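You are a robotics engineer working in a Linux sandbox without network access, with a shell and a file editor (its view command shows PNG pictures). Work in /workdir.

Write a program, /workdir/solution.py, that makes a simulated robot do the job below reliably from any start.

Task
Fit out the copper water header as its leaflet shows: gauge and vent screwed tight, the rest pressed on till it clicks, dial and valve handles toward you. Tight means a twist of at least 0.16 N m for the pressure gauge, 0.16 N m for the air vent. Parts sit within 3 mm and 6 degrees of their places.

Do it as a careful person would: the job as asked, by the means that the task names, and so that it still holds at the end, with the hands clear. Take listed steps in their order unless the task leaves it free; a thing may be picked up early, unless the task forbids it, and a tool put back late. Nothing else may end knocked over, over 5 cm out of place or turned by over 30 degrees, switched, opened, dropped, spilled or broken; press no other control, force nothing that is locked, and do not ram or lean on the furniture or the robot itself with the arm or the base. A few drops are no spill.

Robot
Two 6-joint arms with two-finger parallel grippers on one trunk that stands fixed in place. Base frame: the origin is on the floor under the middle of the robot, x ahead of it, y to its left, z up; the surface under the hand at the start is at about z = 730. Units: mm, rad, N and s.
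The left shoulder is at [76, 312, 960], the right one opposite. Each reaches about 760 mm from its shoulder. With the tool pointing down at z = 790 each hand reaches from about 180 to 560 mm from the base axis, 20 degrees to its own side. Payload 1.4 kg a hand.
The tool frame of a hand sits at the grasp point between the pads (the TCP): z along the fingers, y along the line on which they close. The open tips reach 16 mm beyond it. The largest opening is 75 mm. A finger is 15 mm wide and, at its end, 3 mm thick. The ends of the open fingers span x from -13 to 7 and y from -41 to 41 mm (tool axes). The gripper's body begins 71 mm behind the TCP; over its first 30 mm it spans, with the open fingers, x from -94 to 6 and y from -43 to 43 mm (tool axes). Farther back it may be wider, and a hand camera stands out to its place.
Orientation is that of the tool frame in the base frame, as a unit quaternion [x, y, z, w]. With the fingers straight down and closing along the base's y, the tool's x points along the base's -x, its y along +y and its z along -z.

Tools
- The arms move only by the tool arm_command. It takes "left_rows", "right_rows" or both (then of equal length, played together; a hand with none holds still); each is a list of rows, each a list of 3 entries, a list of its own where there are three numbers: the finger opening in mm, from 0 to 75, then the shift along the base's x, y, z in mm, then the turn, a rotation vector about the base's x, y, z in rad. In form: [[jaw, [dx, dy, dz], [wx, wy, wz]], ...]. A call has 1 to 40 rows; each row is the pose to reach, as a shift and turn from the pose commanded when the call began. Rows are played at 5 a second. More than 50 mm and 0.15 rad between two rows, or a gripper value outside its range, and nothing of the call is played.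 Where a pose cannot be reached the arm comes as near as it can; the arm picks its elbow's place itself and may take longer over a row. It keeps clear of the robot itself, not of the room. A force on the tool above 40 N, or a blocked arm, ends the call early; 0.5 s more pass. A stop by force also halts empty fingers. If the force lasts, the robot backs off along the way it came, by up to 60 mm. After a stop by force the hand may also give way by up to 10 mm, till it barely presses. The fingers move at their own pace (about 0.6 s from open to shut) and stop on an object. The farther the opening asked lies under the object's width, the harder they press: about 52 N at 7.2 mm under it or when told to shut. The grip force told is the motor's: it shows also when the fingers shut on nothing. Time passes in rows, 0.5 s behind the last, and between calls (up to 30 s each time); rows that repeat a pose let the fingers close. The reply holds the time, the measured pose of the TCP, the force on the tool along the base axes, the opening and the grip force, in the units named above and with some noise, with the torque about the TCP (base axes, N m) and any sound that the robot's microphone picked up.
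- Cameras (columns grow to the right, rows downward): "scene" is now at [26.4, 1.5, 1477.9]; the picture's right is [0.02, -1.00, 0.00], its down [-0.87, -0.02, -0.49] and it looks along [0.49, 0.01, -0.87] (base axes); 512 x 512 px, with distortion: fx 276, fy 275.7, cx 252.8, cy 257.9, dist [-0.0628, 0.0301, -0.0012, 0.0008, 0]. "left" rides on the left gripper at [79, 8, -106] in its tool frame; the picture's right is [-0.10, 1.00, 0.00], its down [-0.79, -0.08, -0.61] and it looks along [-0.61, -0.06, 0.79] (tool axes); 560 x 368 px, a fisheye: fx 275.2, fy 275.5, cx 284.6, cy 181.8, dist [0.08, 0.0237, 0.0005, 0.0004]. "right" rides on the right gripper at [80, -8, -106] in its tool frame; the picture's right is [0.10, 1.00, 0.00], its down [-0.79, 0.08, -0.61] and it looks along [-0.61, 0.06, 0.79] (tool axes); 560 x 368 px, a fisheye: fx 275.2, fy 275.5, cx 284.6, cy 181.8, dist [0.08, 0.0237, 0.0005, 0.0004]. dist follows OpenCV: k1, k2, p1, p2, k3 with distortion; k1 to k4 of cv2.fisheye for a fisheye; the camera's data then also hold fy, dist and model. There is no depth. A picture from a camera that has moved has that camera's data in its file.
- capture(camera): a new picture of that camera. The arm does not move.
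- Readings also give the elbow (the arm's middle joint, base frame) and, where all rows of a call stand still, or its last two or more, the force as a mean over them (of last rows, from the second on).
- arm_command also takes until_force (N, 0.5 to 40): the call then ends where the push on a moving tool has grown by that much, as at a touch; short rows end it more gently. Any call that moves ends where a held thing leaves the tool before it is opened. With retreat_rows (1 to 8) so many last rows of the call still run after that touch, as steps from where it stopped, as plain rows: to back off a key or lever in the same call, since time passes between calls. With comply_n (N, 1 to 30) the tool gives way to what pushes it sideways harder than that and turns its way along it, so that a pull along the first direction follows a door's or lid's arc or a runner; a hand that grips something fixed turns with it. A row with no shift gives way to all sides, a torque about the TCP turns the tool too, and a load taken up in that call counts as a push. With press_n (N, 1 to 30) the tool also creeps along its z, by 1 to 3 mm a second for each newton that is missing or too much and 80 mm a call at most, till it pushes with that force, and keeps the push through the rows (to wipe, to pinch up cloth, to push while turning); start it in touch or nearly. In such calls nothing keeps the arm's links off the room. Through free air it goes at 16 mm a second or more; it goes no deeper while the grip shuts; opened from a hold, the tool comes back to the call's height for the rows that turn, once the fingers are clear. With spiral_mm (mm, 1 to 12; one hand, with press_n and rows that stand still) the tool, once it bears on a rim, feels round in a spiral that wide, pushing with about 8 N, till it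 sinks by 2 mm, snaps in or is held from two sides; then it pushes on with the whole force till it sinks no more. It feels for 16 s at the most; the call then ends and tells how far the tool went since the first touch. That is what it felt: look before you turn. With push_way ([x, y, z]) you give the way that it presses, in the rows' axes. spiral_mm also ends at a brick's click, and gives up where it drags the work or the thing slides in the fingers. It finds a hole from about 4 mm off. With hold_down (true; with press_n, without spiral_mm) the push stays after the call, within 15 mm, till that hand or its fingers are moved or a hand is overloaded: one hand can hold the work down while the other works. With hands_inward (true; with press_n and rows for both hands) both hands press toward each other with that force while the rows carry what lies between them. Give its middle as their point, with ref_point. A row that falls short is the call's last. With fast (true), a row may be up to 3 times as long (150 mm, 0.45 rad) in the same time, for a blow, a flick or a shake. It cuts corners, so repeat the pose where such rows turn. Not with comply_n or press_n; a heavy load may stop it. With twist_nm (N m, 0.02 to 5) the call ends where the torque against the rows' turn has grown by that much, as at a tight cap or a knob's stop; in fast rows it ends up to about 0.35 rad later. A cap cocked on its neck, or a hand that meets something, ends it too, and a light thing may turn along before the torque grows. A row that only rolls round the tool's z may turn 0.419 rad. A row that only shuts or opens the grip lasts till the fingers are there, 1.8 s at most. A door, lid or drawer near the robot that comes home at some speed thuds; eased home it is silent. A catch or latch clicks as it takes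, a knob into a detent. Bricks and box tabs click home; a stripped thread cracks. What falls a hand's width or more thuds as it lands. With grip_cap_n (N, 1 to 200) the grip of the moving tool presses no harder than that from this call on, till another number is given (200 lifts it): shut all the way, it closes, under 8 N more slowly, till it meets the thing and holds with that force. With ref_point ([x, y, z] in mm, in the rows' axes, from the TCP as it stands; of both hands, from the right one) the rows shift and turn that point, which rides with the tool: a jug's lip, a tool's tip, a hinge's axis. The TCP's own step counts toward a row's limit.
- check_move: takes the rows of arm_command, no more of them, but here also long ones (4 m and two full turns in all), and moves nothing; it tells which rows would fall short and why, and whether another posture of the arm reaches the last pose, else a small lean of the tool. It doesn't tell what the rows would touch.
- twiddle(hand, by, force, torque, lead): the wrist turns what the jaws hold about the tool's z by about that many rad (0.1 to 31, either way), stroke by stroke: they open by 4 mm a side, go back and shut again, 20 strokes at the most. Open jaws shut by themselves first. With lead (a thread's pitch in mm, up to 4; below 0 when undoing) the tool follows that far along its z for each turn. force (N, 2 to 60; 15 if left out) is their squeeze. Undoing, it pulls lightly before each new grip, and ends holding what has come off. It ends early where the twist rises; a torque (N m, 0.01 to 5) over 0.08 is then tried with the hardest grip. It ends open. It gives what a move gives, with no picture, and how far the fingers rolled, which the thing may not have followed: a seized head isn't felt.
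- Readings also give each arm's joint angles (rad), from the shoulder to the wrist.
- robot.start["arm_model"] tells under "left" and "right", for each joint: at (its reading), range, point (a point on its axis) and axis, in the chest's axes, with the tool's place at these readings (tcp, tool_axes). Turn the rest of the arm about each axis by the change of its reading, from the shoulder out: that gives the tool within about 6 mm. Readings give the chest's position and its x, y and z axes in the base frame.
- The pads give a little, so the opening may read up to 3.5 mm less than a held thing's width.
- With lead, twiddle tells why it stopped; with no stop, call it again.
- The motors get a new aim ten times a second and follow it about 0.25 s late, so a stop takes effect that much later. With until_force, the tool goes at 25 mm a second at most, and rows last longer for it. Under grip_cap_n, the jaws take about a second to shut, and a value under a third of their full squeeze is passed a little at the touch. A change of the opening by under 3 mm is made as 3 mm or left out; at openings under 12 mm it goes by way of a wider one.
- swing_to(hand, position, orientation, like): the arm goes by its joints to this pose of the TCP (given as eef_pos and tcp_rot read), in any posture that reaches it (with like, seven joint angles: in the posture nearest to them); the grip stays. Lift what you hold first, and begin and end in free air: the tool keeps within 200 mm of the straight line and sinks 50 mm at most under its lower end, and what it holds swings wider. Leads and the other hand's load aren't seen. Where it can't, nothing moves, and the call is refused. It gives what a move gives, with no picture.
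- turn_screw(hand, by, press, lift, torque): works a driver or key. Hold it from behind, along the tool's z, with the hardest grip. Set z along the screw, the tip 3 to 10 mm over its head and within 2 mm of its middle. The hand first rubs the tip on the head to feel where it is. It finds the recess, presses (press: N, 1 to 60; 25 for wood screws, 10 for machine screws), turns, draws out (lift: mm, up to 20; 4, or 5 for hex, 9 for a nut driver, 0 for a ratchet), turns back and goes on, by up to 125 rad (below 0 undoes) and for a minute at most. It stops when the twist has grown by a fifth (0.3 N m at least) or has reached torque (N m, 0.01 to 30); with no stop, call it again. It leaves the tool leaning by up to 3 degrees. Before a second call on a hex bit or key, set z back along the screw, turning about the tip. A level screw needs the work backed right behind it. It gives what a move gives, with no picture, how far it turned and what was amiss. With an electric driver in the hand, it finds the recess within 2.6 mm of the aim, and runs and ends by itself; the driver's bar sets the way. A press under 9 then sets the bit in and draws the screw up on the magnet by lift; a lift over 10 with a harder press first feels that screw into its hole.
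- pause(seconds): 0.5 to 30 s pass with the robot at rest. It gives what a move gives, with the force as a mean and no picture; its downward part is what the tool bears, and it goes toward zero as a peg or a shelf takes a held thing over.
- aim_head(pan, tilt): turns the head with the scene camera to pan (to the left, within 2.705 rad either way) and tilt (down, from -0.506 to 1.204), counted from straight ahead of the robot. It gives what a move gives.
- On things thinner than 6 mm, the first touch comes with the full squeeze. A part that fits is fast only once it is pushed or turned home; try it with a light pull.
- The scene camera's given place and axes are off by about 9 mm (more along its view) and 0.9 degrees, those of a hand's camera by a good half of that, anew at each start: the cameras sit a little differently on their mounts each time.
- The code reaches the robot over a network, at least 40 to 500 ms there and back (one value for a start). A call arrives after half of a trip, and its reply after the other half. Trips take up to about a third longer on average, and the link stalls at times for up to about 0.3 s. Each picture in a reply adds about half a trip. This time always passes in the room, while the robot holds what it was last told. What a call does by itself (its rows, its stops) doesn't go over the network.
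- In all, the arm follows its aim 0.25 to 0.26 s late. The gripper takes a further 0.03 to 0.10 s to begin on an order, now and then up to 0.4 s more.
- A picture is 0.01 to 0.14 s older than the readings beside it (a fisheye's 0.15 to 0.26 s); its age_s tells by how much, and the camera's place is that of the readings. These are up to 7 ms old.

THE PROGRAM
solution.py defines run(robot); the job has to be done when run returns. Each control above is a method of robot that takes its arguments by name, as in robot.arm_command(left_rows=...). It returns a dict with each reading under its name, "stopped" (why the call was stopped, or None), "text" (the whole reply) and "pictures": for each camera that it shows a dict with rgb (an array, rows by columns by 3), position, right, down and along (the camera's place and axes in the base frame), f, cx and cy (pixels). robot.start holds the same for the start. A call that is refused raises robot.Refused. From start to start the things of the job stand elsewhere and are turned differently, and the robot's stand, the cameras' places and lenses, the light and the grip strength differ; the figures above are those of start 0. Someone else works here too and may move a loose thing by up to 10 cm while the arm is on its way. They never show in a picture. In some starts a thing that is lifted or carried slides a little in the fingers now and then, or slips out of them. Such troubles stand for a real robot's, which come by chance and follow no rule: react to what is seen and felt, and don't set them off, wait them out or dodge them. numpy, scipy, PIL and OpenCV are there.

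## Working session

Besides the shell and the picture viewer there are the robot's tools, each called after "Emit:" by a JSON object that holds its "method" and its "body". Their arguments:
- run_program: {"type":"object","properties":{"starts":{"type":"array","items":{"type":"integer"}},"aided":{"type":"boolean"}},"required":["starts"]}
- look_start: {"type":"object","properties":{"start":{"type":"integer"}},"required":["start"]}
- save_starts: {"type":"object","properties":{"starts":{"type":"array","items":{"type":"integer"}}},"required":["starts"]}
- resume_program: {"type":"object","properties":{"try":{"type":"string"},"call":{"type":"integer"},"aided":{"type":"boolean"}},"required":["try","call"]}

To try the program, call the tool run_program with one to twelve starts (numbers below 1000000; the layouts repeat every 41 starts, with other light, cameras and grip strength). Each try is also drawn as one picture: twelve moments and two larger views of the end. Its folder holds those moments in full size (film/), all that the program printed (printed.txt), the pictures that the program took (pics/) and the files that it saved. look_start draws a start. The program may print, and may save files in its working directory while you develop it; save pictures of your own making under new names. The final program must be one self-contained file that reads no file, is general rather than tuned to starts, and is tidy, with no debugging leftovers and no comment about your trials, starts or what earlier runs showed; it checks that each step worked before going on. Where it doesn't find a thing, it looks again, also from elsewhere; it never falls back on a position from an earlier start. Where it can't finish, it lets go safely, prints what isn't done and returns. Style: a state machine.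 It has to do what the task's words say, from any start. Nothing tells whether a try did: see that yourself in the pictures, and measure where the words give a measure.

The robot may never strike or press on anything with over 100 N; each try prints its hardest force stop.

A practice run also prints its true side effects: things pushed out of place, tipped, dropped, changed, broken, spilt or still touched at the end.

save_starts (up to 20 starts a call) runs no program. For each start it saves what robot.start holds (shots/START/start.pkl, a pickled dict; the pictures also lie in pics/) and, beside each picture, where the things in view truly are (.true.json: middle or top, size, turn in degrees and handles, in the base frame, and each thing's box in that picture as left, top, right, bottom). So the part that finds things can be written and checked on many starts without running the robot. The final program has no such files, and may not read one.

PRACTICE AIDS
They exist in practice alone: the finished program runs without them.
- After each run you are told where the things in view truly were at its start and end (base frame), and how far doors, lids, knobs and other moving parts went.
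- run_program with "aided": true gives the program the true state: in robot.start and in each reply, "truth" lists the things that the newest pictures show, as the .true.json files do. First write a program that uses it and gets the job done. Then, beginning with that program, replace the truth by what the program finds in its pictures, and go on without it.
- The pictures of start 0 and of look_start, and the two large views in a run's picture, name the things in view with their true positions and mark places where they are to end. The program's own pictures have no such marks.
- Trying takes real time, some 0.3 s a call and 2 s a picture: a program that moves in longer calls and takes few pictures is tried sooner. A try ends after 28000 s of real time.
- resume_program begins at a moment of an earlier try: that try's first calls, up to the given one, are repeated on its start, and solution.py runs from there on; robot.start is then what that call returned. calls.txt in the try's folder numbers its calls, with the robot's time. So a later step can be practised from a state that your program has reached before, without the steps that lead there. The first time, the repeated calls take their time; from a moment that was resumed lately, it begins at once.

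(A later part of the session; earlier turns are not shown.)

```bash
cd /workdir && cat src/a_geom.py src/b_shapes.py src/c_things.py src/d_camera.py src/e_classifier.py
```

```text
import base64
import zlib
from enum import Enum
from functools import lru_cache

import cv2
import numpy as np
from scipy.linalg import block_diag
from scipy.spatial import ConvexHull
from scipy.spatial.transform import Rotation

# --------------------------------------------------------------------------
# Poses are 4 x 4 matrices; lengths are in mm and angles in rad.
# --------------------------------------------------------------------------

EX, EY, EZ = np.eye(3)
DEG = np.pi / 180


def unit(v):
    return v / (np.linalg.norm(v, axis=-1, keepdims=True) + 1e-12)


def wrap(angle):
    return (angle + np.pi) % (2 * np.pi) - np.pi


def angle_between(a, b):
    return np.arccos(np.clip((unit(a) * unit(b)).sum(-1), -1, 1))


def turn(rotvec):
    rotvec = np.asarray(rotvec, float)
    return Rotation.from_rotvec(rotvec.reshape(-1, 3)).as_matrix().reshape(rotvec.shape + (3,))


def rotvec_of(R):
    return Rotation.from_matrix(R[..., :3, :3].reshape(-1, 3, 3)).as_rotvec().reshape(R.shape[:-2] + (3,))


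def pose(p=(0, 0, 0), R=np.eye(3)):
    p, R = np.asarray(p, float), np.asarray(R, float)
    T = np.zeros(np.broadcast_shapes(p.shape[:-1], R.shape[:-2]) + (4, 4))
    T[..., :3, :3], T[..., :3, 3], T[..., 3, 3] = R, p, 1
    return T


def spin(axis, angle):
    angle, K = np.asarray(angle, float)[..., None, None], np.cross(np.eye(3), axis)
    return pose(R=np.eye(3) + np.sin(angle) * K + (1 - np.cos(angle)) * (K @ K))


def inv(T):
    Rt = np.swapaxes(T[..., :3, :3], -1, -2)
    return pose(-(Rt @ T[..., :3, 3:])[..., 0], Rt)


def rigid(T):
    """The pose, rid of the rounding errors that would grow from fit to fit."""
    return pose(T[:3, 3], turn(rotvec_of(T)))


def apply(T, points):
    """Points (n, 3) moved by one pose, or by each of many poses."""
    points = np.asarray(points, float)
    if points.ndim == 1:
        return T[..., :3, :3] @ points + T[..., :3, 3]
    return points @ np.swapaxes(T[..., :3, :3], -1, -2) + T[..., None, :3, 3]


def nudge(shift, rotvec, centre):
    """The motion that turns about centre and then shifts."""
    R = turn(rotvec)
    return pose(np.asarray(shift) + centre - R @ centre, R)


def spread_of(shift, turn_, axes=np.eye(3)):
    """The covariance of a [shift, turn] with these standard deviations along the axes."""
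    return block_diag(*(axes[:3, :3] @ np.diag(np.broadcast_to(a, 3) ** 2) @ axes[:3, :3].T for a in (shift, turn_)))


def difference(T, origin, centre):
    """The [shift, turn] that nudge needs to bring origin to T."""
    motion = T @ inv(origin)
    return np.concatenate([apply(motion, centre) - centre, rotvec_of(motion)], -1)


def line(start, goal, step, swing):
    """Poses from start (left out) straight to goal, at most step and swing apart."""
    move = difference(goal, start, start[:3, 3])
    count = 1 + int(max(np.linalg.norm(move[:3]) / step, np.linalg.norm(move[3:]) / swing))
    moves = np.outer(np.arange(1, count + 1) / count, move)
    return nudge(moves[:, :3], moves[:, 3:], start[:3, 3]) @ start


def raised(T, height):
    return pose([0, 0, height]) @ T


def frame_along(z, x_hint=EX):
    """A rotation whose z axis is z and whose x axis is near x_hint."""
    z = unit(np.asarray(z, float))
    y = np.cross(z, x_hint)
    y = unit(y if np.linalg.norm(y) > 1e-6 else np.cross(z, EY))
    return np.stack([np.cross(y, z), y, z], 1)


def heading(v):
    return np.arctan2(v[..., 1], v[..., 0])


def grid(*axes):
    """Every combination of the given values, as one flat array for each axis."""
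    return [a.ravel() for a in np.meshgrid(*axes, indexing="ij")]
# --------------------------------------------------------------------------
# Shapes: every thing is a union of cones and convex blocks, each of one material.
# --------------------------------------------------------------------------

OTHER, WOOD, PAPER, ROBOT, COPPER, BRASS, BLACK, RED, BLUE, WHITE, BORE = range(11)
ORANGE, DIAL, MATERIALS = COPPER, WHITE, 11  # Look-alikes count as one material.


class Cone:
    """A cut cone from z0 to z1 of its frame; its ends may show a disc of another material."""

    def __init__(self, z0, z1, r0, r1, material, frame=np.eye(4), ends=(None, None)):
        self.frame = frame @ pose([0, 0, z0])
        self.back = inv(self.frame)
        self.h, self.r0, self.r1, self.material, self.ends = z1 - z0, r0, r1, material, ends
        self.centre = apply(self.frame, [0, 0, self.h / 2])
        self.radius = np.hypot(self.h / 2, max(r0, r1))

    def cast(self, eye, rays):
        e, d = apply(self.back, eye), rays @ self.frame[:3, :3]
        k = (self.r1 - self.r0) / self.h
        re = self.r0 + k * e[2]
        a = d[:, 0] ** 2 + d[:, 1] ** 2 - (k * d[:, 2]) ** 2
        b = e[0] * d[:, 0] + e[1] * d[:, 1] - re * k * d[:, 2]
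        disc = b * b - a * (e[0] ** 2 + e[1] ** 2 - re * re)
        t = (-b - np.sqrt(np.maximum(disc, 0))) / np.where(np.abs(a) < 1e-9, 1e-9, a)
        z = e[2] + t * d[:, 2]
        depth = np.where((disc > 0) & (t > 0) & (z >= 0) & (z <= self.h), t, np.inf)
        material = np.full(len(rays), self.material)
        if not 0 <= e[2] <= self.h:
            z, r, end = (0, self.r0, self.ends[0]) if e[2] < 0 else (self.h, self.r1, self.ends[1])
            t = (z - e[2]) / np.where(np.abs(d[:, 2]) < 1e-9, 1e-9, d[:, 2])
            rho = np.hypot(e[0] + t * d[:, 0], e[1] + t * d[:, 1])
            hit = (t > 0) & (rho <= r)
            depth[hit] = t[hit]
            if end:
                material[hit & (rho < end[0])] = end[1]
        return depth, material

    def outline(self, eye, step):
        """Points on the rims and flanks as seen from eye, with their tangents."""
        e, points, tangents = apply(self.back, eye), [], []
        rims = [(0, self.r0), (self.h, self.r1)]
        rims += [(z, end[0]) for z, end in zip((0, self.h), self.ends) if end]
        for z, r in rims:
            a = np.linspace(0, 2 * np.pi, max(8, int(2 * np.pi * r / step)), endpoint=False)
            points.append(np.stack([r * np.cos(a), r * np.sin(a), 0 * a + z], 1))
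            tangents.append(np.stack([-np.sin(a), np.cos(a), 0 * a], 1))
        k = (self.r1 - self.r0) / self.h
        c = (self.r0 + k * e[2]) / (np.hypot(e[0], e[1]) + 1e-9)
        if abs(c) < 1:
            n = max(1, int(self.h / step))
            z = (np.arange(n) + 0.5) * self.h / n
            for a in heading(e) + np.arccos(c) * np.array([1, -1]):
                r = self.r0 + k * z
                points.append(np.stack([r * np.cos(a), r * np.sin(a), z], 1))
                tangents.append(np.tile(unit(np.array([k * np.cos(a), k * np.sin(a), 1])), (n, 1)))
        return apply(self.frame, np.vstack(points)), np.vstack(tangents) @ self.frame[:3, :3].T

    def distance(self, points):
        p = points @ self.back[:3, :3].T.astype(points.dtype) + self.back[:3, 3].astype(points.dtype)
        a = np.hypot(p[..., 0], p[..., 1]) - max(self.r0, self.r1)
        b = np.abs(p[..., 2] - self.h / 2) - self.h / 2
        return np.hypot(np.maximum(a, 0), np.maximum(b, 0)) + np.minimum(np.maximum(a, b), 0)

    def surface(self, step):
        """Points all over the surface, with their normals and materials."""
        points, normals, materials = [], [], []
        n = max(1, round(self.h / step))
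        rings = [(z, self.r0 + (self.r1 - self.r0) * z / self.h, 0, None) for z in (np.arange(n) + 0.5) * self.h / n]
        for z, r, side, end in ((0, self.r0, -1, self.ends[0]), (self.h, self.r1, 1, self.ends[1])):
            rings += [(z, rho, side, end) for rho in np.arange(r - step / 3, 0, -step)]
        for z, r, side, end in rings:
            a = np.linspace(0, 2 * np.pi, max(3, round(2 * np.pi * r / step)), endpoint=False) + z
            out = np.stack([np.cos(a), np.sin(a), 0 * a], 1)
            points.append(out * r + z * EZ)
            normals.append(0 * out + side * EZ if side else out)
            materials += [end[1] if end and r < end[0] else self.material] * len(a)
        return apply(self.frame, np.vstack(points)), np.vstack(normals) @ self.frame[:3, :3].T, np.array(materials)


class Block:
    """The convex hull of some corners."""

    def __init__(self, corners, material):
        self.corners, self.material = np.asarray(corners, float), material
        hull = ConvexHull(self.corners)
        self.faces = self.corners[hull.simplices], hull.equations[:, :3]
        self.planes = np.unique(hull.equations.round(6), axis=0)
        self.edges = [[self.corners[v] for v in face if v in hull.simplices[j]]
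                      for i, face in enumerate(hull.simplices) for j in hull.neighbors[i]
                      if j > i and hull.equations[i, :3] @ hull.equations[j, :3] < 0.9999]
        self.centre = (self.corners.min(0) + self.corners.max(0)) / 2
        self.radius = np.linalg.norm(self.corners - self.centre, axis=1).max()

    def cast(self, eye, rays):
        slope = rays @ self.planes[:, :3].T
        t = -(self.planes[:, :3] @ eye + self.planes[:, 3]) / np.where(np.abs(slope) < 1e-9, 1e-9, slope)
        near = np.where(slope <= -1e-9, t, -np.inf).max(1)
        far = np.where(slope > -1e-9, t, np.inf).min(1)
        return np.where((near < far) & (near > 0), near, np.inf), np.full(len(rays), self.material)

    def outline(self, eye, step):
        points, tangents = [], []
        for a, b in self.edges:
            n = max(1, int(np.linalg.norm(b - a) / step))
            points.append(a + (b - a) * ((np.arange(n) + 0.5) / n)[:, None])
            tangents.append(np.tile(unit(b - a), (n, 1)))
        return np.vstack(points), np.vstack(tangents)

    def distance(self, points):
        planes = self.planes.astype(points.dtype)
        return (points @ planes[:, :3].T + planes[:, 3]).max(-1)

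    def surface(self, step):
        points, normals, rng = [], [], np.random.default_rng(0)
        for (a, b, c), normal in zip(*self.faces):
            n = max(1, round(np.linalg.norm(np.cross(b - a, c - a)) / 2 / step ** 2))
            points.append(rng.dirichlet([1, 1, 1], n) @ np.array([a, b, c]))
            normals.append(np.tile(normal, (n, 1)))
        points = np.vstack(points)
        return points, np.vstack(normals), np.full(len(points), self.material)


def box(x, y, z, material):
    return Block(np.stack(grid(x, y, z), 1), material)


def rounded_box(x, y, z, r, material):
    """A box whose edges are cut back by r."""
    inner = [(lo + r, hi - r) for lo, hi in (x, y, z)]
    return Block(np.vstack([np.stack(grid(*inner[:i], side, *inner[i + 1:]), 1)
                            for i, side in enumerate((x, y, z))]), material)


def hexagon(z0, z1, flats, material):
    a, z = grid(np.arange(6) * 60 * DEG, (z0, z1))
    r = flats / np.sqrt(3)
    return Block(np.stack([r * np.cos(a), r * np.sin(a), z], 1), material)


class Shape:
    """A rigid union of cones and blocks."""

    def __init__(self, solids):
        self.solids = solids
        self.centres = np.array([s.centre for s in solids])
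        self.radii = np.array([s.radius for s in solids])
        self.centre = (self.centres.min(0) + self.centres.max(0)) / 2
        self.radius = (np.linalg.norm(self.centres - self.centre, axis=1) + self.radii).max()
        self._surfaces = {}

    def distance(self, points):
        return np.min([s.distance(points) for s in self.solids], 0)

    def surface(self, step):
        """Points on the outside, about step apart, with their normals and materials."""
        if step not in self._surfaces:
            p, n, m = (np.concatenate(a) for a in zip(*(s.surface(step) for s in self.solids)))
            outside = self.distance(p + 1.5 * n) > 0
            self._surfaces[step] = p[outside], n[outside], m[outside]
        return self._surfaces[step]

    def outline(self, eye, step):
        return tuple(np.vstack(a) for a in zip(*(s.outline(eye, step) for s in self.solids)))


class Thing:
    """A shape at a pose, with the covariance of that pose about the shape's centre."""

    def __init__(self, shape, T, spread=None):
        self.shape, self.pose, self.spread = shape, T, spread

    @property
    def centre(self):
        return apply(self.pose, self.shape.centre)


def cast(scene, eye, rays):
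    """Depth, material and index of the first of the scene's things that each ray meets."""
    depth = np.full(len(rays), np.inf)
    material, index = np.full(len(rays), -1), np.full(len(rays), -1)

    def pointing_at(centre, radius, e, d):
        reach = (centre - e) @ (centre - e) - radius ** 2
        return np.flatnonzero(d @ (centre - e) > np.sqrt(reach)) if reach > 0 else np.arange(len(d))

    for i, thing in enumerate(scene):
        some = pointing_at(thing.centre, thing.shape.radius, eye, rays)
        if not len(some):
            continue
        e, d = apply(inv(thing.pose), eye), rays[some] @ thing.pose[:3, :3]
        for solid in thing.shape.solids:
            few = pointing_at(solid.centre, solid.radius, e, d)
            if len(few):
                t, m = solid.cast(e, d[few])
                nearer = t < depth[some[few]]
                at = some[few[nearer]]
                depth[at], material[at], index[at] = t[nearer], m[nearer], i
    return depth, material, index
# --------------------------------------------------------------------------
# The kit.  A part's frame sits at its lower end, z along it, x toward its handle or dial.
# The header's frame sits on the bench under its middle, y toward the gauge's end.
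# --------------------------------------------------------------------------

BENCH_Z = 730.0
STUB_TOP, SOCKET_TOP = 81.0, 65.0


def collet(material):
    return [Cone(0, 1, 12.9, 12.9, material, ends=((8.2, BORE), None)), Cone(1, 5.5, 13, 13, BLACK)]


def threaded_foot():
    return [Cone(0, 11, 5.6, 5.6, BRASS), hexagon(11, 23, 18, BRASS)]


def valve_shape(colour):
    return Shape(collet(colour) + [
        Cone(5.5, 22, 12.9, 12.9, colour), Cone(22, 42, 12.6, 12.6, BRASS),
        Cone(42, 64, 12.9, 12.9, colour, ends=(None, (8.2, BORE))),
        Cone(12, 18.5, 3, 3, BRASS, pose([0, 0, 32], frame_along(EX, EZ))),
        rounded_box((18, 23), (-5, 5), (16, 48), 1.3, colour)])


def pipe_shape(colour):
    return Shape([Cone(0, 90, 7.7, 7.7, colour, ends=((5.7, BORE), (5.7, BORE)))])


def cap_shape():
    return Shape(collet(BRASS) + [Cone(5.5, 26.8, 12.9, 12.9, BRASS), Cone(26.8, 30, 12.9, 10, BRASS)])


def vent_shape():
    return Shape(threaded_foot() + [Cone(23, 26, 13, 15.8, BRASS), Cone(26, 60, 15.8, 15.8, BRASS),
                                    Cone(60, 63, 15.8, 13, BRASS), Cone(63, 72, 4.6, 4.6, RED)])


def gauge_shape():
    case = pose([0, 0, 51], frame_along(EX, EZ))
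    return Shape(threaded_foot() + [
        Cone(23, 29, 5, 5, BRASS), Cone(-11, -9.5, 22.3, 23.8, BLACK, case), Cone(-9.5, 9.5, 23.8, 23.8, BLACK, case),
        Cone(9.5, 11, 23.8, 22.5, BLACK, case, (None, (21.9, DIAL)))])


def header_shape():
    solids = [Cone(-213, 213, 14.1, 14.1, COPPER, pose([0, 0, 33.1], frame_along(EY)))]
    for y in range(-125, 126, 50):
        at = pose([0, y, 0])
        solids += [Cone(38, 53, 10.4, 10.4, COPPER, at), Cone(53, 55, 10.4, 8.4, COPPER, at),
                   Cone(55, STUB_TOP - 1, 7.7, 7.7, COPPER, at), Cone(STUB_TOP - 1, STUB_TOP, 7.7, 6.7, COPPER, at)]
    for side in (1, -1):
        solids += [Cone(38, SOCKET_TOP, 11.9, 11.9, BRASS, pose([0, 190 * side, 0]), (None, (6.5, BORE))),
                   rounded_box((-20, 20), (158 * side - 7.2, 158 * side + 7.2), (12, 49.7), 1.5, BLACK)]
    return Shape(solids)


HEADER = header_shape()
TIMBER = Shape([box((-30, 30), (-225, 225), (0, 14), WOOD), box((-125, 84), (265, 305), (0, 28), WOOD),
                box((-125, 84), (-305, -265), (0, 28), WOOD)])
LEAFLET = Shape([Block([[x + d, y, z] for x, z in ((0, 3), (143, 263)) for y in (-210, 210) for d in (0, 1)], PAPER)])
OTHER_KIT = Shape([box((-118, -92), (392, 418), (0, 15), OTHER), box((-48, -22), (392, 418), (0, 15), OTHER),
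                   box((50, 100), (386, 409), (0, 31), OTHER), box((-165, 140), (460, 820), (0, 62), OTHER),
                   Block([[x, y, z] for x, z in ((195, 0), (338, 265), (390, 0)) for y in (370, 795)], OTHER)])
BENCH_LOW, BENCH_HIGH = np.array([-222.0, -350.0]), np.array([480.0, 868.0])
PLATE = Shape([box((-100, 156), (-436, 436), (790, 860), ROBOT)])
# --------------------------------------------------------------------------
# Cameras
# --------------------------------------------------------------------------

class Lens:
    """Maps between pixels and directions in the camera's frame (x right, y down, z ahead)."""

    def __init__(self, picture):
        self.focal = np.array([picture["f"], picture["fy"]], np.float32)
        self.middle = np.array([picture["cx"], picture["cy"]], np.float32)
        self.dist, self.fisheye = [float(k) for k in picture["dist"]], picture["model"] == "fisheye"
        self.size = np.array(picture["rgb"].shape[1::-1])

    def _bend(self, x, y):
        k, r2 = self.dist, x * x + y * y
        if self.fisheye:
            gain = 1 + r2 * (k[0] + r2 * (k[1] + r2 * (k[2] + r2 * k[3])))
            return np.stack([x * gain, y * gain], -1)
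        gain = 1 + r2 * (k[0] + r2 * (k[1] + r2 * k[4]))
        return np.stack([x * gain + 2 * k[2] * x * y + k[3] * (r2 + 2 * x * x),
                         y * gain + 2 * k[3] * x * y + k[2] * (r2 + 2 * y * y)], -1)

    def pixels(self, points):
        x, y, z = points[..., 0], points[..., 1], points[..., 2]
        if self.fisheye:
            r = np.hypot(x, y) + 1e-9
            scale = np.arctan2(r, z) / r
        else:
            scale = 1 / np.maximum(z, 0.3 * np.hypot(x, y) + 1e-6)
        return self._bend(x * scale, y * scale) * self.focal + self.middle

    def rays(self, pixels):
        goal = (np.asarray(pixels, float) - self.middle) / self.focal
        p = goal.copy()
        for _ in range(8):
            p += 0.85 * (goal - self._bend(p[..., 0], p[..., 1]))
        if self.fisheye:
            a = np.linalg.norm(p, axis=-1, keepdims=True) + 1e-9
            return np.concatenate([p * np.sin(a) / a, np.cos(a)], -1)
        return unit(np.concatenate([p, np.ones_like(p[..., :1])], -1))

    def inside(self, pixels, margin=0):
        return ((pixels >= margin) & (pixels <= self.size - 1 - margin)).all(-1)


def stated_pose(picture):
    return rigid(pose(picture["position"], np.transpose([picture["right"], picture["down"], picture["along"]])))
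# --------------------------------------------------------------------------
# A small U-Net tells each pixel's material.  Its weights stand at the end of this file.
# --------------------------------------------------------------------------

# Each layer's window (2 halves the picture), its inputs and its outputs.
LAYERS = [(3, 3, 12), (2, 12, 24), (3, 24, 24), (2, 24, 32), (3, 32, 32), (2, 32, 32), (3, 32, 32), (2, 32, 32),
          (3, 32, 32), (3, 32, 32), (3, 32, 32), (3, 32, 24), (3, 24, 12), (3, 12, 16), (1, 16, MATERIALS)]


@lru_cache(None)
def network():
    data, layers = zlib.decompress(base64.b85decode("".join(WEIGHTS.split()))), []
    for window, inputs, outputs in LAYERS:
        scale, bias = np.frombuffer(data, np.float32, 2 * outputs).reshape(2, outputs)
        steps = np.frombuffer(data, np.int8, window * window * inputs * outputs, 8 * outputs)
        layers.append((steps.reshape(window, window, inputs, outputs) * scale, bias))
        data = data[8 * outputs + len(steps):]
    return layers


def features(rgb):
    r, g, b = np.moveaxis(np.log(rgb.astype(np.float32) + 10), -1, 0)
    return np.stack([(r + g + b) / 2 - 7, 3 * (r - g) - 0.5, 2 * (g - b) - 0.5], -1)


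def material_shares(rgb):
    """For each pixel, the share (0 to 255) that each material has in it."""
    layers = iter(network())

    def layer(x, floor=0.0):
        weights, bias = next(layers)
        n, (h, w) = len(weights), x.shape[:2]
        x, stride = np.pad(x, ((n // 3,), (n // 3,), (0,))), 2 if n == 2 else 1
        taps = (x[i:i + h:stride, j:j + w:stride] @ weights[i, j] for i in range(n) for j in range(n))
        return np.maximum(sum(taps) + bias, floor)

    def doubled(x):
        return x.repeat(2, 0).repeat(2, 1)

    h, w = rgb.shape[:2]
    levels = [layer(features(np.pad(rgb, ((8, 8 + -h % 16), (8, 8 + -w % 16), (0, 0)), "edge")))]
    for _ in range(4):
        levels.append(layer(layer(levels[-1])))
    x = layer(levels.pop())
    for skipped in levels[::-1]:
        x = layer(doubled(x) + skipped)
    x = layer(x, -np.inf)[8:8 + h, 8:8 + w]
    x = np.exp(x - x.max(-1, keepdims=True))
    return (255 * x / x.sum(-1, keepdims=True) + 0.5).astype(np.uint8)
```

```bash
cd /workdir && cat src/f_fitting.py src/g_kinematics.py
```

```text
# --------------------------------------------------------------------------
# Fitting shapes to pictures
# --------------------------------------------------------------------------

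def lookup(maps, pixels, channels):
    """Bilinear values, from 0 to 1, of 8-bit maps (rows, columns, channels) at pixels."""
    h, w = maps.shape[:2]
    u, v = np.clip(pixels[..., 0], 0, w - 1.001), np.clip(pixels[..., 1], 0, h - 1.001)
    i, j = v.astype(int), u.astype(int)
    a, b = v - i, u - j
    return ((1 - a) * ((1 - b) * maps[i, j, channels] + b * maps[i, j + 1, channels])
            + a * ((1 - b) * maps[i + 1, j, channels] + b * maps[i + 1, j + 1, channels])) / 255


class View:
    """A picture: each pixel's share of each material, and the pose of the camera that took it.

    Riders are things that move with the camera, posed in its frame; it turns about its pivot when refined."""

    ACROSS = np.array([-2.5, -1.5, -0.4, 0.4, 1.5, 2.5])

    def __init__(self, picture, T, spread=None, pivot=(0, 0, 0)):
        self.lens, self.shares = Lens(picture), material_shares(picture["rgb"])
        self.pose, self.spread, self.pivot, self.riders = T, spread, pivot, []
        self.expect(None)

    @property
    def eye(self):
        return self.pose[:3, 3]

    @property
    def centre(self):
        return apply(self.pose, self.pivot)

    def pixels(self, points):
        return self.lens.pixels((points - self.eye) @ self.pose[:3, :3])

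    def rays(self, pixels):
        return self.lens.rays(pixels) @ self.pose[:3, :3].T

    def on_level(self, pixels, z):
        rays = self.rays(pixels)
        return self.eye + rays * ((z - self.eye[2]) / np.minimum(rays[..., 2:], -1e-3))

    def cast(self, scene, rays):
        return cast(list(scene) + [Thing(r.shape, self.pose @ r.pose) for r in self.riders], self.eye, rays)

    def expect(self, scene):
        """From now on, what this scene (or nothing) hides or explains gets no vote."""
        self._votes, self._bar = {}, (255 - self.shares[..., ROBOT]) // 5 * 2
        self._depth = np.full(self._bar.shape, 1e4, np.float16)
        if scene is not None:
            depth, material = (a.repeat(2, 0).repeat(2, 1) for a in self.render(scene, 2)[1:3])
            (h, w), kit = self._bar.shape, np.where(material > ROBOT, material, ROBOT)[..., None]
            known = np.take_along_axis(self.shares, kit[:h, :w], 2)[..., 0] * (material[:h, :w] > ROBOT)
            self._bar, self._depth = np.maximum(self._bar, known), np.minimum(depth[:h, :w] + 8, self._depth)

    def votes(self, points, materials, blur):
        """How much the picture speaks for (+) or against (-) these materials at points in the camera's frame."""
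        far = np.sqrt(np.einsum("...i,...i->...", points, points))
        blur = int(np.clip(np.rint(2 * np.log2(blur * self.lens.focal[0] / far.ravel()[::7].mean())), -2, 7))
        if blur not in self._votes:
            votes = cv2.GaussianBlur(self.shares.astype(np.int16) - self._bar[..., None], (0, 0), 2 ** (blur / 2))
            self._votes[blur] = (votes >> 1).astype(np.int8)
        pixels = self.lens.pixels(points)
        u, v = (np.clip(pixels[..., i] + 0.5, 0, self.lens.size[i] - 1).astype(int) for i in (0, 1))
        seen = (np.abs(u - pixels[..., 0]) + np.abs(v - pixels[..., 1]) < 1.5) & (far < self._depth[v, u])
        return self._votes[blur][v, u, materials] * (seen / np.float32(127)), seen, far

    def match(self, shape, poses, step, blur):
        """For many poses of a shape, the votes summed over the area (mm2) that it would show."""
        points, normals, materials = shape.surface(step)
        sums = []
        for T in np.array_split(inv(self.pose) @ poses, len(poses) * len(points) // 60000 + 1):
            R = np.swapaxes(T[:, :3, :3], 1, 2).astype(np.float32)
            p, n = points.astype(np.float32) @ R + T[:, None, :3, 3].astype(np.float32), normals.astype(np.float32) @ R
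            votes, _, far = self.votes(p, materials, blur)
            sums.append((votes * np.maximum(-np.einsum("ijk,ijk->ij", p, n), 0) / far).sum(1))
        return np.concatenate(sums) * step ** 2

    def render(self, scene, stride=1, window=None):
        """Pixels, and the depth, material and index of what the scene shows there."""
        low, high = window if window is not None else ((0, 0), self.lens.size)
        pixels = np.stack(np.meshgrid(np.arange(low[0], high[0], stride), np.arange(low[1], high[1], stride)), -1)
        seen = self.cast(scene, self.rays(pixels.reshape(-1, 2)))
        return (pixels, *(a.reshape(pixels.shape[:2]) for a in seen))

    def agreement(self, scene, thing):
        """The share of a thing's visible pixels that show its material, and the area (mm2) that they cover."""
        px = self.pixels(apply(thing.pose, thing.shape.surface(6)[0]))
        low, high = np.maximum(px.min(0) - 4, 0).astype(int), np.minimum(px.max(0) + 5, self.lens.size).astype(int)
        if (high <= low).any():
            return 0.0, 0.0
        stride = 1 + int((high - low).max() / 100)
        pixels, depth, material, index = self.render(scene, stride, (low, high))
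        own = index == scene.index(thing)
        shares = self.shares[pixels[own][:, 1], pixels[own][:, 0]] / 255
        free = 1 - shares[:, ROBOT]
        area = (free * (depth[own] * stride / self.lens.focal[0]) ** 2).sum()
        return shares[np.arange(len(shares)), material[own]].sum() / (free.sum() + 1e-6), area

    def contour(self, scene, things):
        """Where the things' materials should change: points, owners, pixels, normals and the materials across."""
        points, tangents, owners = [], [], []
        for i, thing in enumerate(things):
            eye = apply(inv(thing.pose), self.eye)
            pixel = np.linalg.norm(thing.shape.centres - eye, axis=1).mean() / self.lens.focal[0]
            p, t = thing.shape.outline(eye, (2 + thing.shape.radius / 150) * pixel)
            points.append(apply(thing.pose, p))
            tangents.append(t @ thing.pose[:3, :3].T)
            owners.append(np.full(len(p), i))
        points, tangents, owners = map(np.concatenate, (points, tangents, owners))
        k = np.flatnonzero(self.lens.inside(self.pixels(points), 4))
        k = k[self.cast(scene, unit(points[k] - self.eye))[0] > np.linalg.norm(points[k] - self.eye, axis=1) - 1.5]
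        pixels = self.pixels(points[k])
        normals = unit(self.pixels(points[k] + 0.2 * tangents[k]) - pixels)[:, ::-1] * [1, -1]
        across = pixels[:, None] + normals[:, None] * self.ACROSS[:, None]
        labels = self.cast(scene, self.rays(across.reshape(-1, 2)))[1].reshape(len(k), len(self.ACROSS))
        keep = labels[:, 2] != labels[:, 3]
        return points[k[keep]], owners[k[keep]], pixels[keep], normals[keep], labels[keep]

    def edges(self, pixels, normals, labels, reach):
        """How far along their normals the picture has the contour points' edges, and how surely."""
        steps = np.arange(-reach - 2.5, reach + 3)
        line = pixels[:, None] + normals[:, None] * steps[:, None]
        own = np.where(labels[:, 2] >= 0, labels[:, 2], labels[:, 3])
        robot = lookup(self.shares, line, ROBOT) * (labels != ROBOT).all(1)[:, None]

        def share(label):
            material = np.where(label >= 0, label, own)[:, None]
            value = lookup(self.shares, line, material)
            return np.where(label[:, None] >= 0, value + robot * (material == BLACK), np.clip(1 - robot - value, 0, 1))

        profile = [share(labels[:, k]) for k in range(6)]
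        shifts = np.arange(-reach, reach + 1)
        both = [sum(profile[k][:, k:k + len(shifts)] for k in half) / 3 for half in ((0, 1, 2), (3, 4, 5))]
        score = both[0] * both[1] * self.lens.inside(line[:, 2:2 + len(shifts)], 2)
        best = np.argmax(score * np.exp(-0.5 * (shifts / (1.2 * reach)) ** 2), 1)
        rows = np.arange(len(pixels))
        near = rows[:, None], best[:, None] + np.arange(1, 5)
        before, after = profile[2][near], profile[3][near]
        thick = (labels[:, 1] == labels[:, 2]) & (labels[:, 3] == labels[:, 4])
        ramp = before / (before + after + 1e-6)
        offset = shifts[best] + np.where(thick, ramp.sum(1) - 2, ramp[:, 1:3].sum(1) - 1)
        return offset, np.clip(2 * score[rows, best] - 0.5, 0, 1) * np.where(thick, 1, 0.4)


def support(view, scene, thing):
    """The share of a thing's visible contour that lies on an edge of the picture, and that contour's length."""
    _, _, pixels, normals, labels = view.contour(scene, [thing])
    offset, sure = view.edges(pixels, normals, labels, 2)
    clear = (labels[:, 1] == labels[:, 2]) & (labels[:, 3] == labels[:, 4]) & (labels != ROBOT).all(1)
    clear &= lookup(view.shares, pixels, ROBOT) < 0.2
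    return (np.minimum(2 * sure, 1) * (np.abs(offset) < 1.5))[clear].sum() / (clear.sum() + 1), clear.sum()


def refine(views, scene, free, reaches=(5, 3, 2, 2), expected=None):
    """Moves the free things and views till the contours lie on the pictures' edges; gives their new spreads.

    Each is drawn toward its expected pose (the present one, if left out) as its spread says."""
    expected = expected or [f.pose for f in free]
    prior = block_diag(*(np.linalg.inv(f.spread) for f in free))
    for reach in reaches:
        rows, offsets, weights = [], [], []
        for view in views:
            things = [t for t in scene if t in free or (view in free and t.spread is not None)]
            points, owners, pixels, normals, labels = view.contour(scene, things)
            offset, sure = view.edges(pixels, normals, labels, reach)
            slope = np.stack([((view.pixels(points + 0.1 * e) - pixels) * normals).sum(1) / 0.1 for e in np.eye(3)], 1)
            J = np.zeros((len(points), len(free), 6))
            for i, f in enumerate(free):
                if f is view or f in things:
                    sign = -1 if f is view else (owners == things.index(f))[:, None]
                    J[:, i] = sign * np.hstack([slope, np.cross(points - f.centre, slope)])
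            rows.append(J.reshape(len(points), len(prior)))
            offsets.append(offset)
            weights.append(sure)
        J, r, w = map(np.concatenate, (rows, offsets, weights))
        off = np.concatenate([difference(f.pose, T, apply(T @ inv(f.pose), f.centre)) for f, T in zip(free, expected)])
        step = np.zeros(len(prior))
        for scale in (reach, reach / 2, max(reach / 4, 0.7), max(reach / 6, 0.5)):
            weighted = J.T * (0.5 * w / (1 + ((r - J @ step) / scale) ** 2) ** 2)
            information = weighted @ J + prior
            step = np.linalg.solve(information, weighted @ r - prior @ off)
        for f, move in zip(free, step.reshape(-1, 6)):
            f.pose = rigid(nudge(move[:3], move[3:], f.centre) @ f.pose)
    spread = np.linalg.inv(information)
    return [spread[i:i + 6, i:i + 6] for i in range(0, len(prior), 6)]


def search(score, T, centre, spread, count=160, rounds=5, pull=0.0):
    """Cross-entropy search round the pose T: the pose with the best score(poses, round), and that score."""
    rng, root = np.random.default_rng(0), np.linalg.cholesky(spread)
    best = mean = np.zeros(6)
    shape = np.eye(6)
    for k in range(rounds):
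        tries = np.vstack([best, mean, mean + rng.normal(size=(count, 6)) @ shape.T])
        moves = tries @ root.T
        poses = nudge(moves[:, :3], moves[:, 3:], centre) @ T
        values = score(poses, k) - pull * (tries ** 2).sum(1)
        elite = tries[np.argsort(-values)[:max(8, count // 10)]]
        best, mean = elite[0], elite.mean(0)
        shape = np.linalg.cholesky(0.7 * np.cov(elite.T) + 0.3 * shape @ shape.T)
    return poses[values.argmax()], values.max()
# --------------------------------------------------------------------------
# The arms: kinematics, their bulk, and paths that keep it clear of the room.
# --------------------------------------------------------------------------

SIGN = {"left": 1, "right": -1}
JOINT_LOW = np.array([-2.583, -1.536, 0.035, -1.536, 0.035, -2.059])
JOINT_HIGH = np.array([3.019, 2.059, 3.054, 1.536, 3.107, 2.059])
UPPER_ARM, FOREARM, FOREARM_KINK = 264.0, np.hypot(245, 60), np.arctan2(60, 245)
WRIST_LINK, HAND_LENGTH, HAND_OFFSET = 74.0, 166.3, 44.0
STIFFNESS = np.array([380, 380, 250, 11, 11, 11]) * 1000.0  # N mm for each rad that a joint trails its aim
OPEN = 75.0
CAMERA = np.array([79.0, 0, -106])


def shoulder(side):
    return np.array([60.0, 300.0 * SIGN[side], 960.0])


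def links(side, q, stand=np.eye(4)):
    """Frames of the six links and of the tool; q may hold many postures."""
    s, q = SIGN[side], np.asarray(q, float)
    base = stand @ pose(shoulder(side)) @ spin(EZ, -s * q[..., 0])
    upper = base @ pose([20, 0, 0]) @ spin(EY, q[..., 1])
    fore = upper @ pose([0, 0, UPPER_ARM]) @ spin(EY, q[..., 2] - np.pi / 2)
    wrist = fore @ pose([245, 0, 60]) @ spin(EY, q[..., 3])
    swivel = wrist @ pose([WRIST_LINK, 0, 0]) @ spin(EZ, s * (q[..., 4] - np.pi / 2))
    roll = swivel @ spin(EX, -s * q[..., 5])
    tool = roll @ pose([HAND_LENGTH, 0, -HAND_OFFSET], np.array([-EZ, EY, EX]).T)
    return base, upper, fore, wrist, swivel, roll, tool


def forward(side, q):
    return links(side, q)[-1]


def inverse(side, T, offsets=0):
    """Postures for tool poses, and the room (rad) that each leaves to the nearest limit."""
    s = SIGN[side]
    x, y, z = T[..., :3, 0], T[..., :3, 1], T[..., :3, 2]
    w = T[..., :3, 3] - HAND_LENGTH * z - HAND_OFFSET * x - shoulder(side)
    azimuth = heading(w)
    cos, sin = np.cos(azimuth), np.sin(azimuth)
    pitch = np.arctan2(-z[..., 2], z[..., 0] * cos + z[..., 1] * sin)
    pitch = np.where(pitch < -2, pitch + 2 * np.pi, pitch)
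    swivel = np.arcsin(np.clip(z[..., 1] * cos - z[..., 0] * sin, -1, 1))
    out = np.hypot(w[..., 0], w[..., 1]) - 20 - WRIST_LINK * np.cos(pitch)
    up = w[..., 2] + WRIST_LINK * np.sin(pitch)
    span = np.hypot(out, up)
    bend = np.arccos(np.clip((span ** 2 - UPPER_ARM ** 2 - FOREARM ** 2) / (2 * UPPER_ARM * FOREARM), -1, 1))
    lean = np.arctan2(out, up) - np.arctan2(FOREARM * np.sin(bend), UPPER_ARM + FOREARM * np.cos(bend))
    top = np.stack([np.sin(pitch) * cos, np.sin(pitch) * sin, np.cos(pitch)], -1)
    roll = np.arctan2((top * y).sum(-1), -(top * x).sum(-1))
    elbow = bend + FOREARM_KINK
    q = np.stack([-s * azimuth, lean, elbow, pitch - lean - elbow + np.pi / 2, np.pi / 2 + s * swivel, -s * roll], -1)
    q = q - offsets
    room = np.minimum(q - JOINT_LOW, JOINT_HIGH - q).min(-1)
    room = np.minimum(room, (UPPER_ARM + FOREARM - span) / 150)
    return q, np.minimum(room, 1.25 - np.abs(swivel))


def lag(side, q, point, force, moment=(0, 0, 0)):
    """How far the joints are pushed off their aims by a force (N) and a moment (N m) at a point of the tool."""
    slopes = difference(forward(side, q + 1e-5 * np.eye(6)), forward(side, q), point) / 1e-5
    return slopes @ np.concatenate([force, 1000 * np.asarray(moment)]) / STIFFNESS


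def tool_axes(azimuth, tilt, roll=0.0):
    """The fingers lean by tilt from straight down toward azimuth; with no roll the camera is underneath."""
    down = pose(R=np.diag([-1.0, 1, -1]))
    return spin(EZ, azimuth) @ spin(EY, -np.asarray(tilt)) @ down @ spin(EZ, roll)


class Arm:
    """An arm's true geometry, learnt from its camera: a Kalman filter over what the readings leave out.

    The errors are the shoulder's shift and turn, lasting joint offsets, and the joints' play."""

    LASTING = np.concatenate([[12, 12, 3], np.array([0.4, 0.6, 1.2, 0.5, 1.0, 1.2, 1.5, 1.3, 3.0]) * DEG])
    PLAY = np.array([0.16, 0.12, 0.2, 0.25, 0.2, 0.2]) * DEG

    def __init__(self, side):
        self.side = side
        self.error, self.spread = np.zeros(18), np.diag(np.concatenate([self.LASTING, self.PLAY]) ** 2)

    def _base(self, error):
        return nudge(error[:3], error[3:6], shoulder(self.side))

    def frames(self, q, error=None):
        error = self.error if error is None else error
        return links(self.side, q + error[6:12] + error[12:], self._base(error))

    def tool(self, q):
        return self.frames(q)[-1]

    def solve(self, T):
        """The joint readings at which the tool truly has these poses, and their room to the limits."""
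        return inverse(self.side, inv(self._base(self.error)) @ T, self.error[6:12] + self.error[12:])

    def moved(self, way):
        """The play is partly forgotten when the joints have gone so far."""
        keep = np.concatenate([np.ones(12), np.full(6, max(1 - 20 * way, 0.8) * np.exp(-way / 0.4))])
        self.error = self.error * keep
        self.spread = self.spread * np.outer(keep, keep)
        self.spread[12:, 12:] += np.diag(self.PLAY ** 2 * (1 - keep[12:] ** 2))

    def slope(self, q):
        """How the tool shifts and turns with each error."""
        T = self.tool(q)
        return np.stack([difference(self.frames(q, self.error + 1e-4 * e)[-1], T, T[:3, 3]) / 1e-4
                         for e in np.eye(18)], 1)

    def doubt(self, q):
        J = self.slope(q)
        return J @ self.spread @ J.T

    def learn(self, q, seen, spread):
        """Take in that the tool is at seen, with this spread; no picture is trusted beyond its own flaws."""
        J, T = self.slope(q), self.tool(q)
        doubt = J @ self.spread @ J.T
        news = np.linalg.inv(spread) - np.linalg.inv(doubt)
        news = news @ np.linalg.inv(np.eye(6) + spread_of(0.5, 0.2 * DEG) @ news)
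        gain = self.spread @ J.T @ np.linalg.inv(doubt)
        self.error = self.error + gain @ difference(seen, T, T[:3, 3])
        self.spread = self.spread - gain @ (doubt - np.linalg.inv(np.linalg.inv(doubt) + news)) @ gain.T


# A finger, level by level along the tool's z: its thickness, and how far back it reaches along x.
FINGER_Z = np.array([-59.2, -47.2, -39.2, -31.2, -21.2, -12.2, 2.8, 8.8, 12.8, 14.8])
FINGER_THICK = np.array([24.2, 22.7, 19.1, 15.8, 11.5, 7.7, 4.8, 3.7, 3.0, 2.4])
FINGER_BACK = np.array([-62.0, -51.6, -43.5, -35.8, -30.5, -24.6, -14.9, -9.5, -5.9, -3.9])
FINGER_FRONT, FINGER_TIP = 7.3, 15.5


@lru_cache(8)
def finger_shape(opening):
    """Both fingers, in the tool's frame."""
    levels = [[[FINGER_FRONT, 0, z], [FINGER_FRONT, thick, z], [back, 0, z], [back, thick / 2, z]]
              for z, thick, back in zip(FINGER_Z, FINGER_THICK, FINGER_BACK)]
    return Shape([Block((np.array(a + b) + [0, opening / 2, 0]) * [1, s, 1], ROBOT)
                  for a, b in zip(levels, levels[1:]) for s in (1, -1)])


@lru_cache(32)
def hand_balls(opening):
    """Balls (x, y, z in the tool's frame, and radius) that cover the hand."""
    balls = []
    for z, r in ((14, 1.4), (9, 1.9), (3, 2.4), (-5, 3), (-14, 4), (-25, 4), (-37, 5), (-52, 7)):
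        back, thick = (np.interp(z, FINGER_Z, a) for a in (FINGER_BACK, FINGER_THICK))
        for share in np.linspace(0, 1, 2 + int((-back) / 18)):
            x, outer = back + r + share * (FINGER_FRONT - back - 2 * r), max(thick * (1 + share) / 2 - r, r)
            balls += [[x, s * (opening / 2 + outer), z, r] for s in (1, -1)]
    balls += [[x, s * (opening / 2 + 12), -64, 13] for x in (-84, -64, -44, -24, -5) for s in (1, -1)]
    balls += [[x, y, -80, 20] for x in (-78, -56, -34, -12) for y in (-26, 0, 26)]
    balls += [[-44, 0, z, 34] for z in (-110, -140, -175)]
    balls += [[x, 0, -124, 12] for x in (0, 20, 40, 60)] + [[85, y, -116, 20] for y in (-8, 8)]
    return np.array(balls, float)


LINK_BALLS = {1: np.array([[0, 0, z, 52] for z in (130, 200, 264)], float),
              2: np.array([[x, 0, 55, 48] for x in (0, 60, 120, 180, 245)], float),
              3: np.array([[35, 0, 0, 42], [66, 0, 50, 46], [66, 0, 72, 46]], float)}


def body_gap(side, q, opening):
    """How far the hand stays outside the zone that the robot keeps free round its plate, arm bases and upper arm."""
    frames, balls = links(side, q), hand_balls(round(opening))
    balls = balls[(balls[:, 3] > 10) | (np.arange(len(balls)) % 4 < 2)]
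    p, r = apply(frames[-1], balls[:, :3]), balls[:, 3] - 10 * (balls[:, 0] > 10)
    plate = np.hypot(np.maximum(np.maximum(p[..., 0] - 178, np.abs(p[..., 1]) - 450), 0),
                     np.maximum(np.abs(p[..., 2] - 828) - 38, 0))
    bases = np.hypot(np.maximum(np.hypot(p[..., 0] - 60, np.abs(p[..., 1]) - 300) - 75, 0),
                     np.maximum(p[..., 2] - 1000, 0) * (p[..., 1] * SIGN[side] > 0))
    p = apply(inv(frames[1]), p)
    upper = np.linalg.norm(p - EZ * np.clip(p[..., 2:], 0, UPPER_ARM), axis=-1) - 60
    return (np.minimum(np.minimum(plate, bases), upper) - r).min(-1)


class Room:
    """What an arm has to keep clear of: the bench, the robot itself and some things."""

    REACH = 30.0

    def __init__(self, things, bench=None):
        self.solids, self.bench = [], bench
        for thing in things:
            for solid in thing.shape.solids:
                points = solid.corners if isinstance(solid, Block) else solid.outline(EX * 1e4, 6)[0]
                points = apply(thing.pose, points)
                self.solids.append((solid, inv(thing.pose).astype(np.float32), points.min(0), points.max(0)))

    def gaps(self, centres, radii):
        """The free space between balls and the things, up to REACH."""
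        points = centres.reshape(-1, 3).astype(np.float32)
        r = np.broadcast_to(radii, centres.shape[:-1]).ravel().astype(np.float32)
        gap = np.full(len(r), self.REACH, np.float32)
        x, y, z = np.ascontiguousarray(points.T)
        bottom, wide = z - r - self.REACH, r + self.REACH
        for solid, back, low, high in self.solids:
            near = np.flatnonzero(bottom < high[2])
            for c, lo, hi in ((y, low[1], high[1]), (x, low[0], high[0])):
                near = near[np.abs(c[near] - np.float32((lo + hi) / 2)) < np.float32((hi - lo) / 2) + wide[near]]
            if len(near):
                gap[near] = np.minimum(gap[near], solid.distance(apply(back, points[near])) - r[near])
        return gap.reshape(centres.shape[:-1])

    def clearance(self, arm, q, opening, load=np.empty((0, 4))):
        """The least gap between the room and the arm in postures q; load: balls that the hand carries.

        Bulky parts are known less well and count as nearer; the fingertips may come close to the bench."""
        frames = arm.frames(q)
        balls = [(frames[-1], np.vstack([hand_balls(round(opening)), load]))]
        balls += [(frames[i], b) for i, b in LINK_BALLS.items()]
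        centres = np.concatenate([apply(T, b[:, :3]) for T, b in balls], -2)
        radii = np.concatenate([b[:, 3] for _, b in balls])
        above = centres[..., 2] - BENCH_Z - radii
        above = above + 4 * ((radii < 2.5) & (above > 1.5))
        gap = (np.minimum(self.gaps(centres, radii), above) - np.where(radii > 10, 3, 0)).min(-1)
        if len(load) and self.bench is not None:
            gap = np.minimum(gap, self.inset(frames[-1][..., :3, 3]) + 15)
        body = body_gap(arm.side, q, opening)
        return np.minimum(gap, body + np.clip(3 * body, 0, 10))

    def inset(self, points):
        """How far inside the bench's edges the points lie."""
        p = apply(inv(self.bench), points)[..., :2]
        return np.minimum(p - BENCH_LOW, BENCH_HIGH - p).min(-1)


def between(side, q0, q1, spacing):
    """Postures from q0 (left out) to q1 such that the hand goes about spacing mm from one to the next."""
    T = forward(side, np.linspace(q0, q1, 9))
    way = np.linalg.norm(np.diff(T[:, :3, 3], axis=0), axis=1).max()
    swing = np.linalg.norm(rotvec_of(inv(T[:-1]) @ T[1:]), axis=1).max()
    return np.linspace(q0, q1, 2 + int(8 * max(way, 310 * swing) / spacing))[1:]


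def plan_path(arm, room, q0, q1, opening, load=np.empty((0, 4)), margin=18.0):
    """Postures to pass from q0 to q1, or None.  Near its ends the path may be as tight as they are."""
    ends = np.array([q0, q1])
    tight, places = room.clearance(arm, ends, opening, load), arm.tool(ends)

    def free(a, b):
        qs = between(arm.side, a, b, 18)
        T = arm.tool(qs)[:, None]
        away = np.linalg.norm(T[..., :3, 3] - places[:, :3, 3], axis=-1)
        away = away + 60 * np.linalg.norm(rotvec_of(inv(places) @ T), axis=-1)
        need = np.minimum((tight - 2 + 0.15 * away).min(1), margin)
        return (room.clearance(arm, qs, opening, load) >= need).all()

    if free(q0, q1):
        return [q1]
    rng = np.random.default_rng(1)
    lifted = [arm.solve(raised(places, up) @ pose([0, 0, -back]))
              for up, back in ((50, 0), (0, 60), (60, 50), (120, 0), (100, 100), (0, 140), (180, 60))]
    near = np.vstack([q[ok > 0.02] for q, ok in lifted])
    share = rng.random((500, 1))
    wide = q0 * share + q1 * (1 - share) + rng.normal(size=(500, 6)) * [0.25, 0.35, 0.35, 0.35, 0.25, 0.3]
    wide[:, 1] -= 0.25
    back, ok = arm.solve(arm.tool(wide))
    vias = np.vstack([near, wide[(ok > 0.04) & (np.abs(back - wide).max(1) < 0.01)]])
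    vias = vias[room.clearance(arm, vias, opening, load) > margin]
    weight = np.array([2.0, 2.0, 1.6, 1.0, 0.8, 0.6])

    def length(a, b):
        return np.linalg.norm((a - b) * weight, axis=-1)

    starts, goals = [], []
    for via in vias[np.argsort(length(vias, q0) + length(vias, q1))][:90]:
        leaves, arrives = free(q0, via), free(via, q1)
        if leaves and arrives:
            return [via, q1]
        pairs = [(via, b) for b in goals[:4]] if leaves else [(a, via) for a in starts[:4]] if arrives else []
        for a, b in pairs:
            if free(a, b):
                return [a, b, q1]
        starts += [via] * bool(leaves)
        goals += [via] * bool(arrives)
    return None
```

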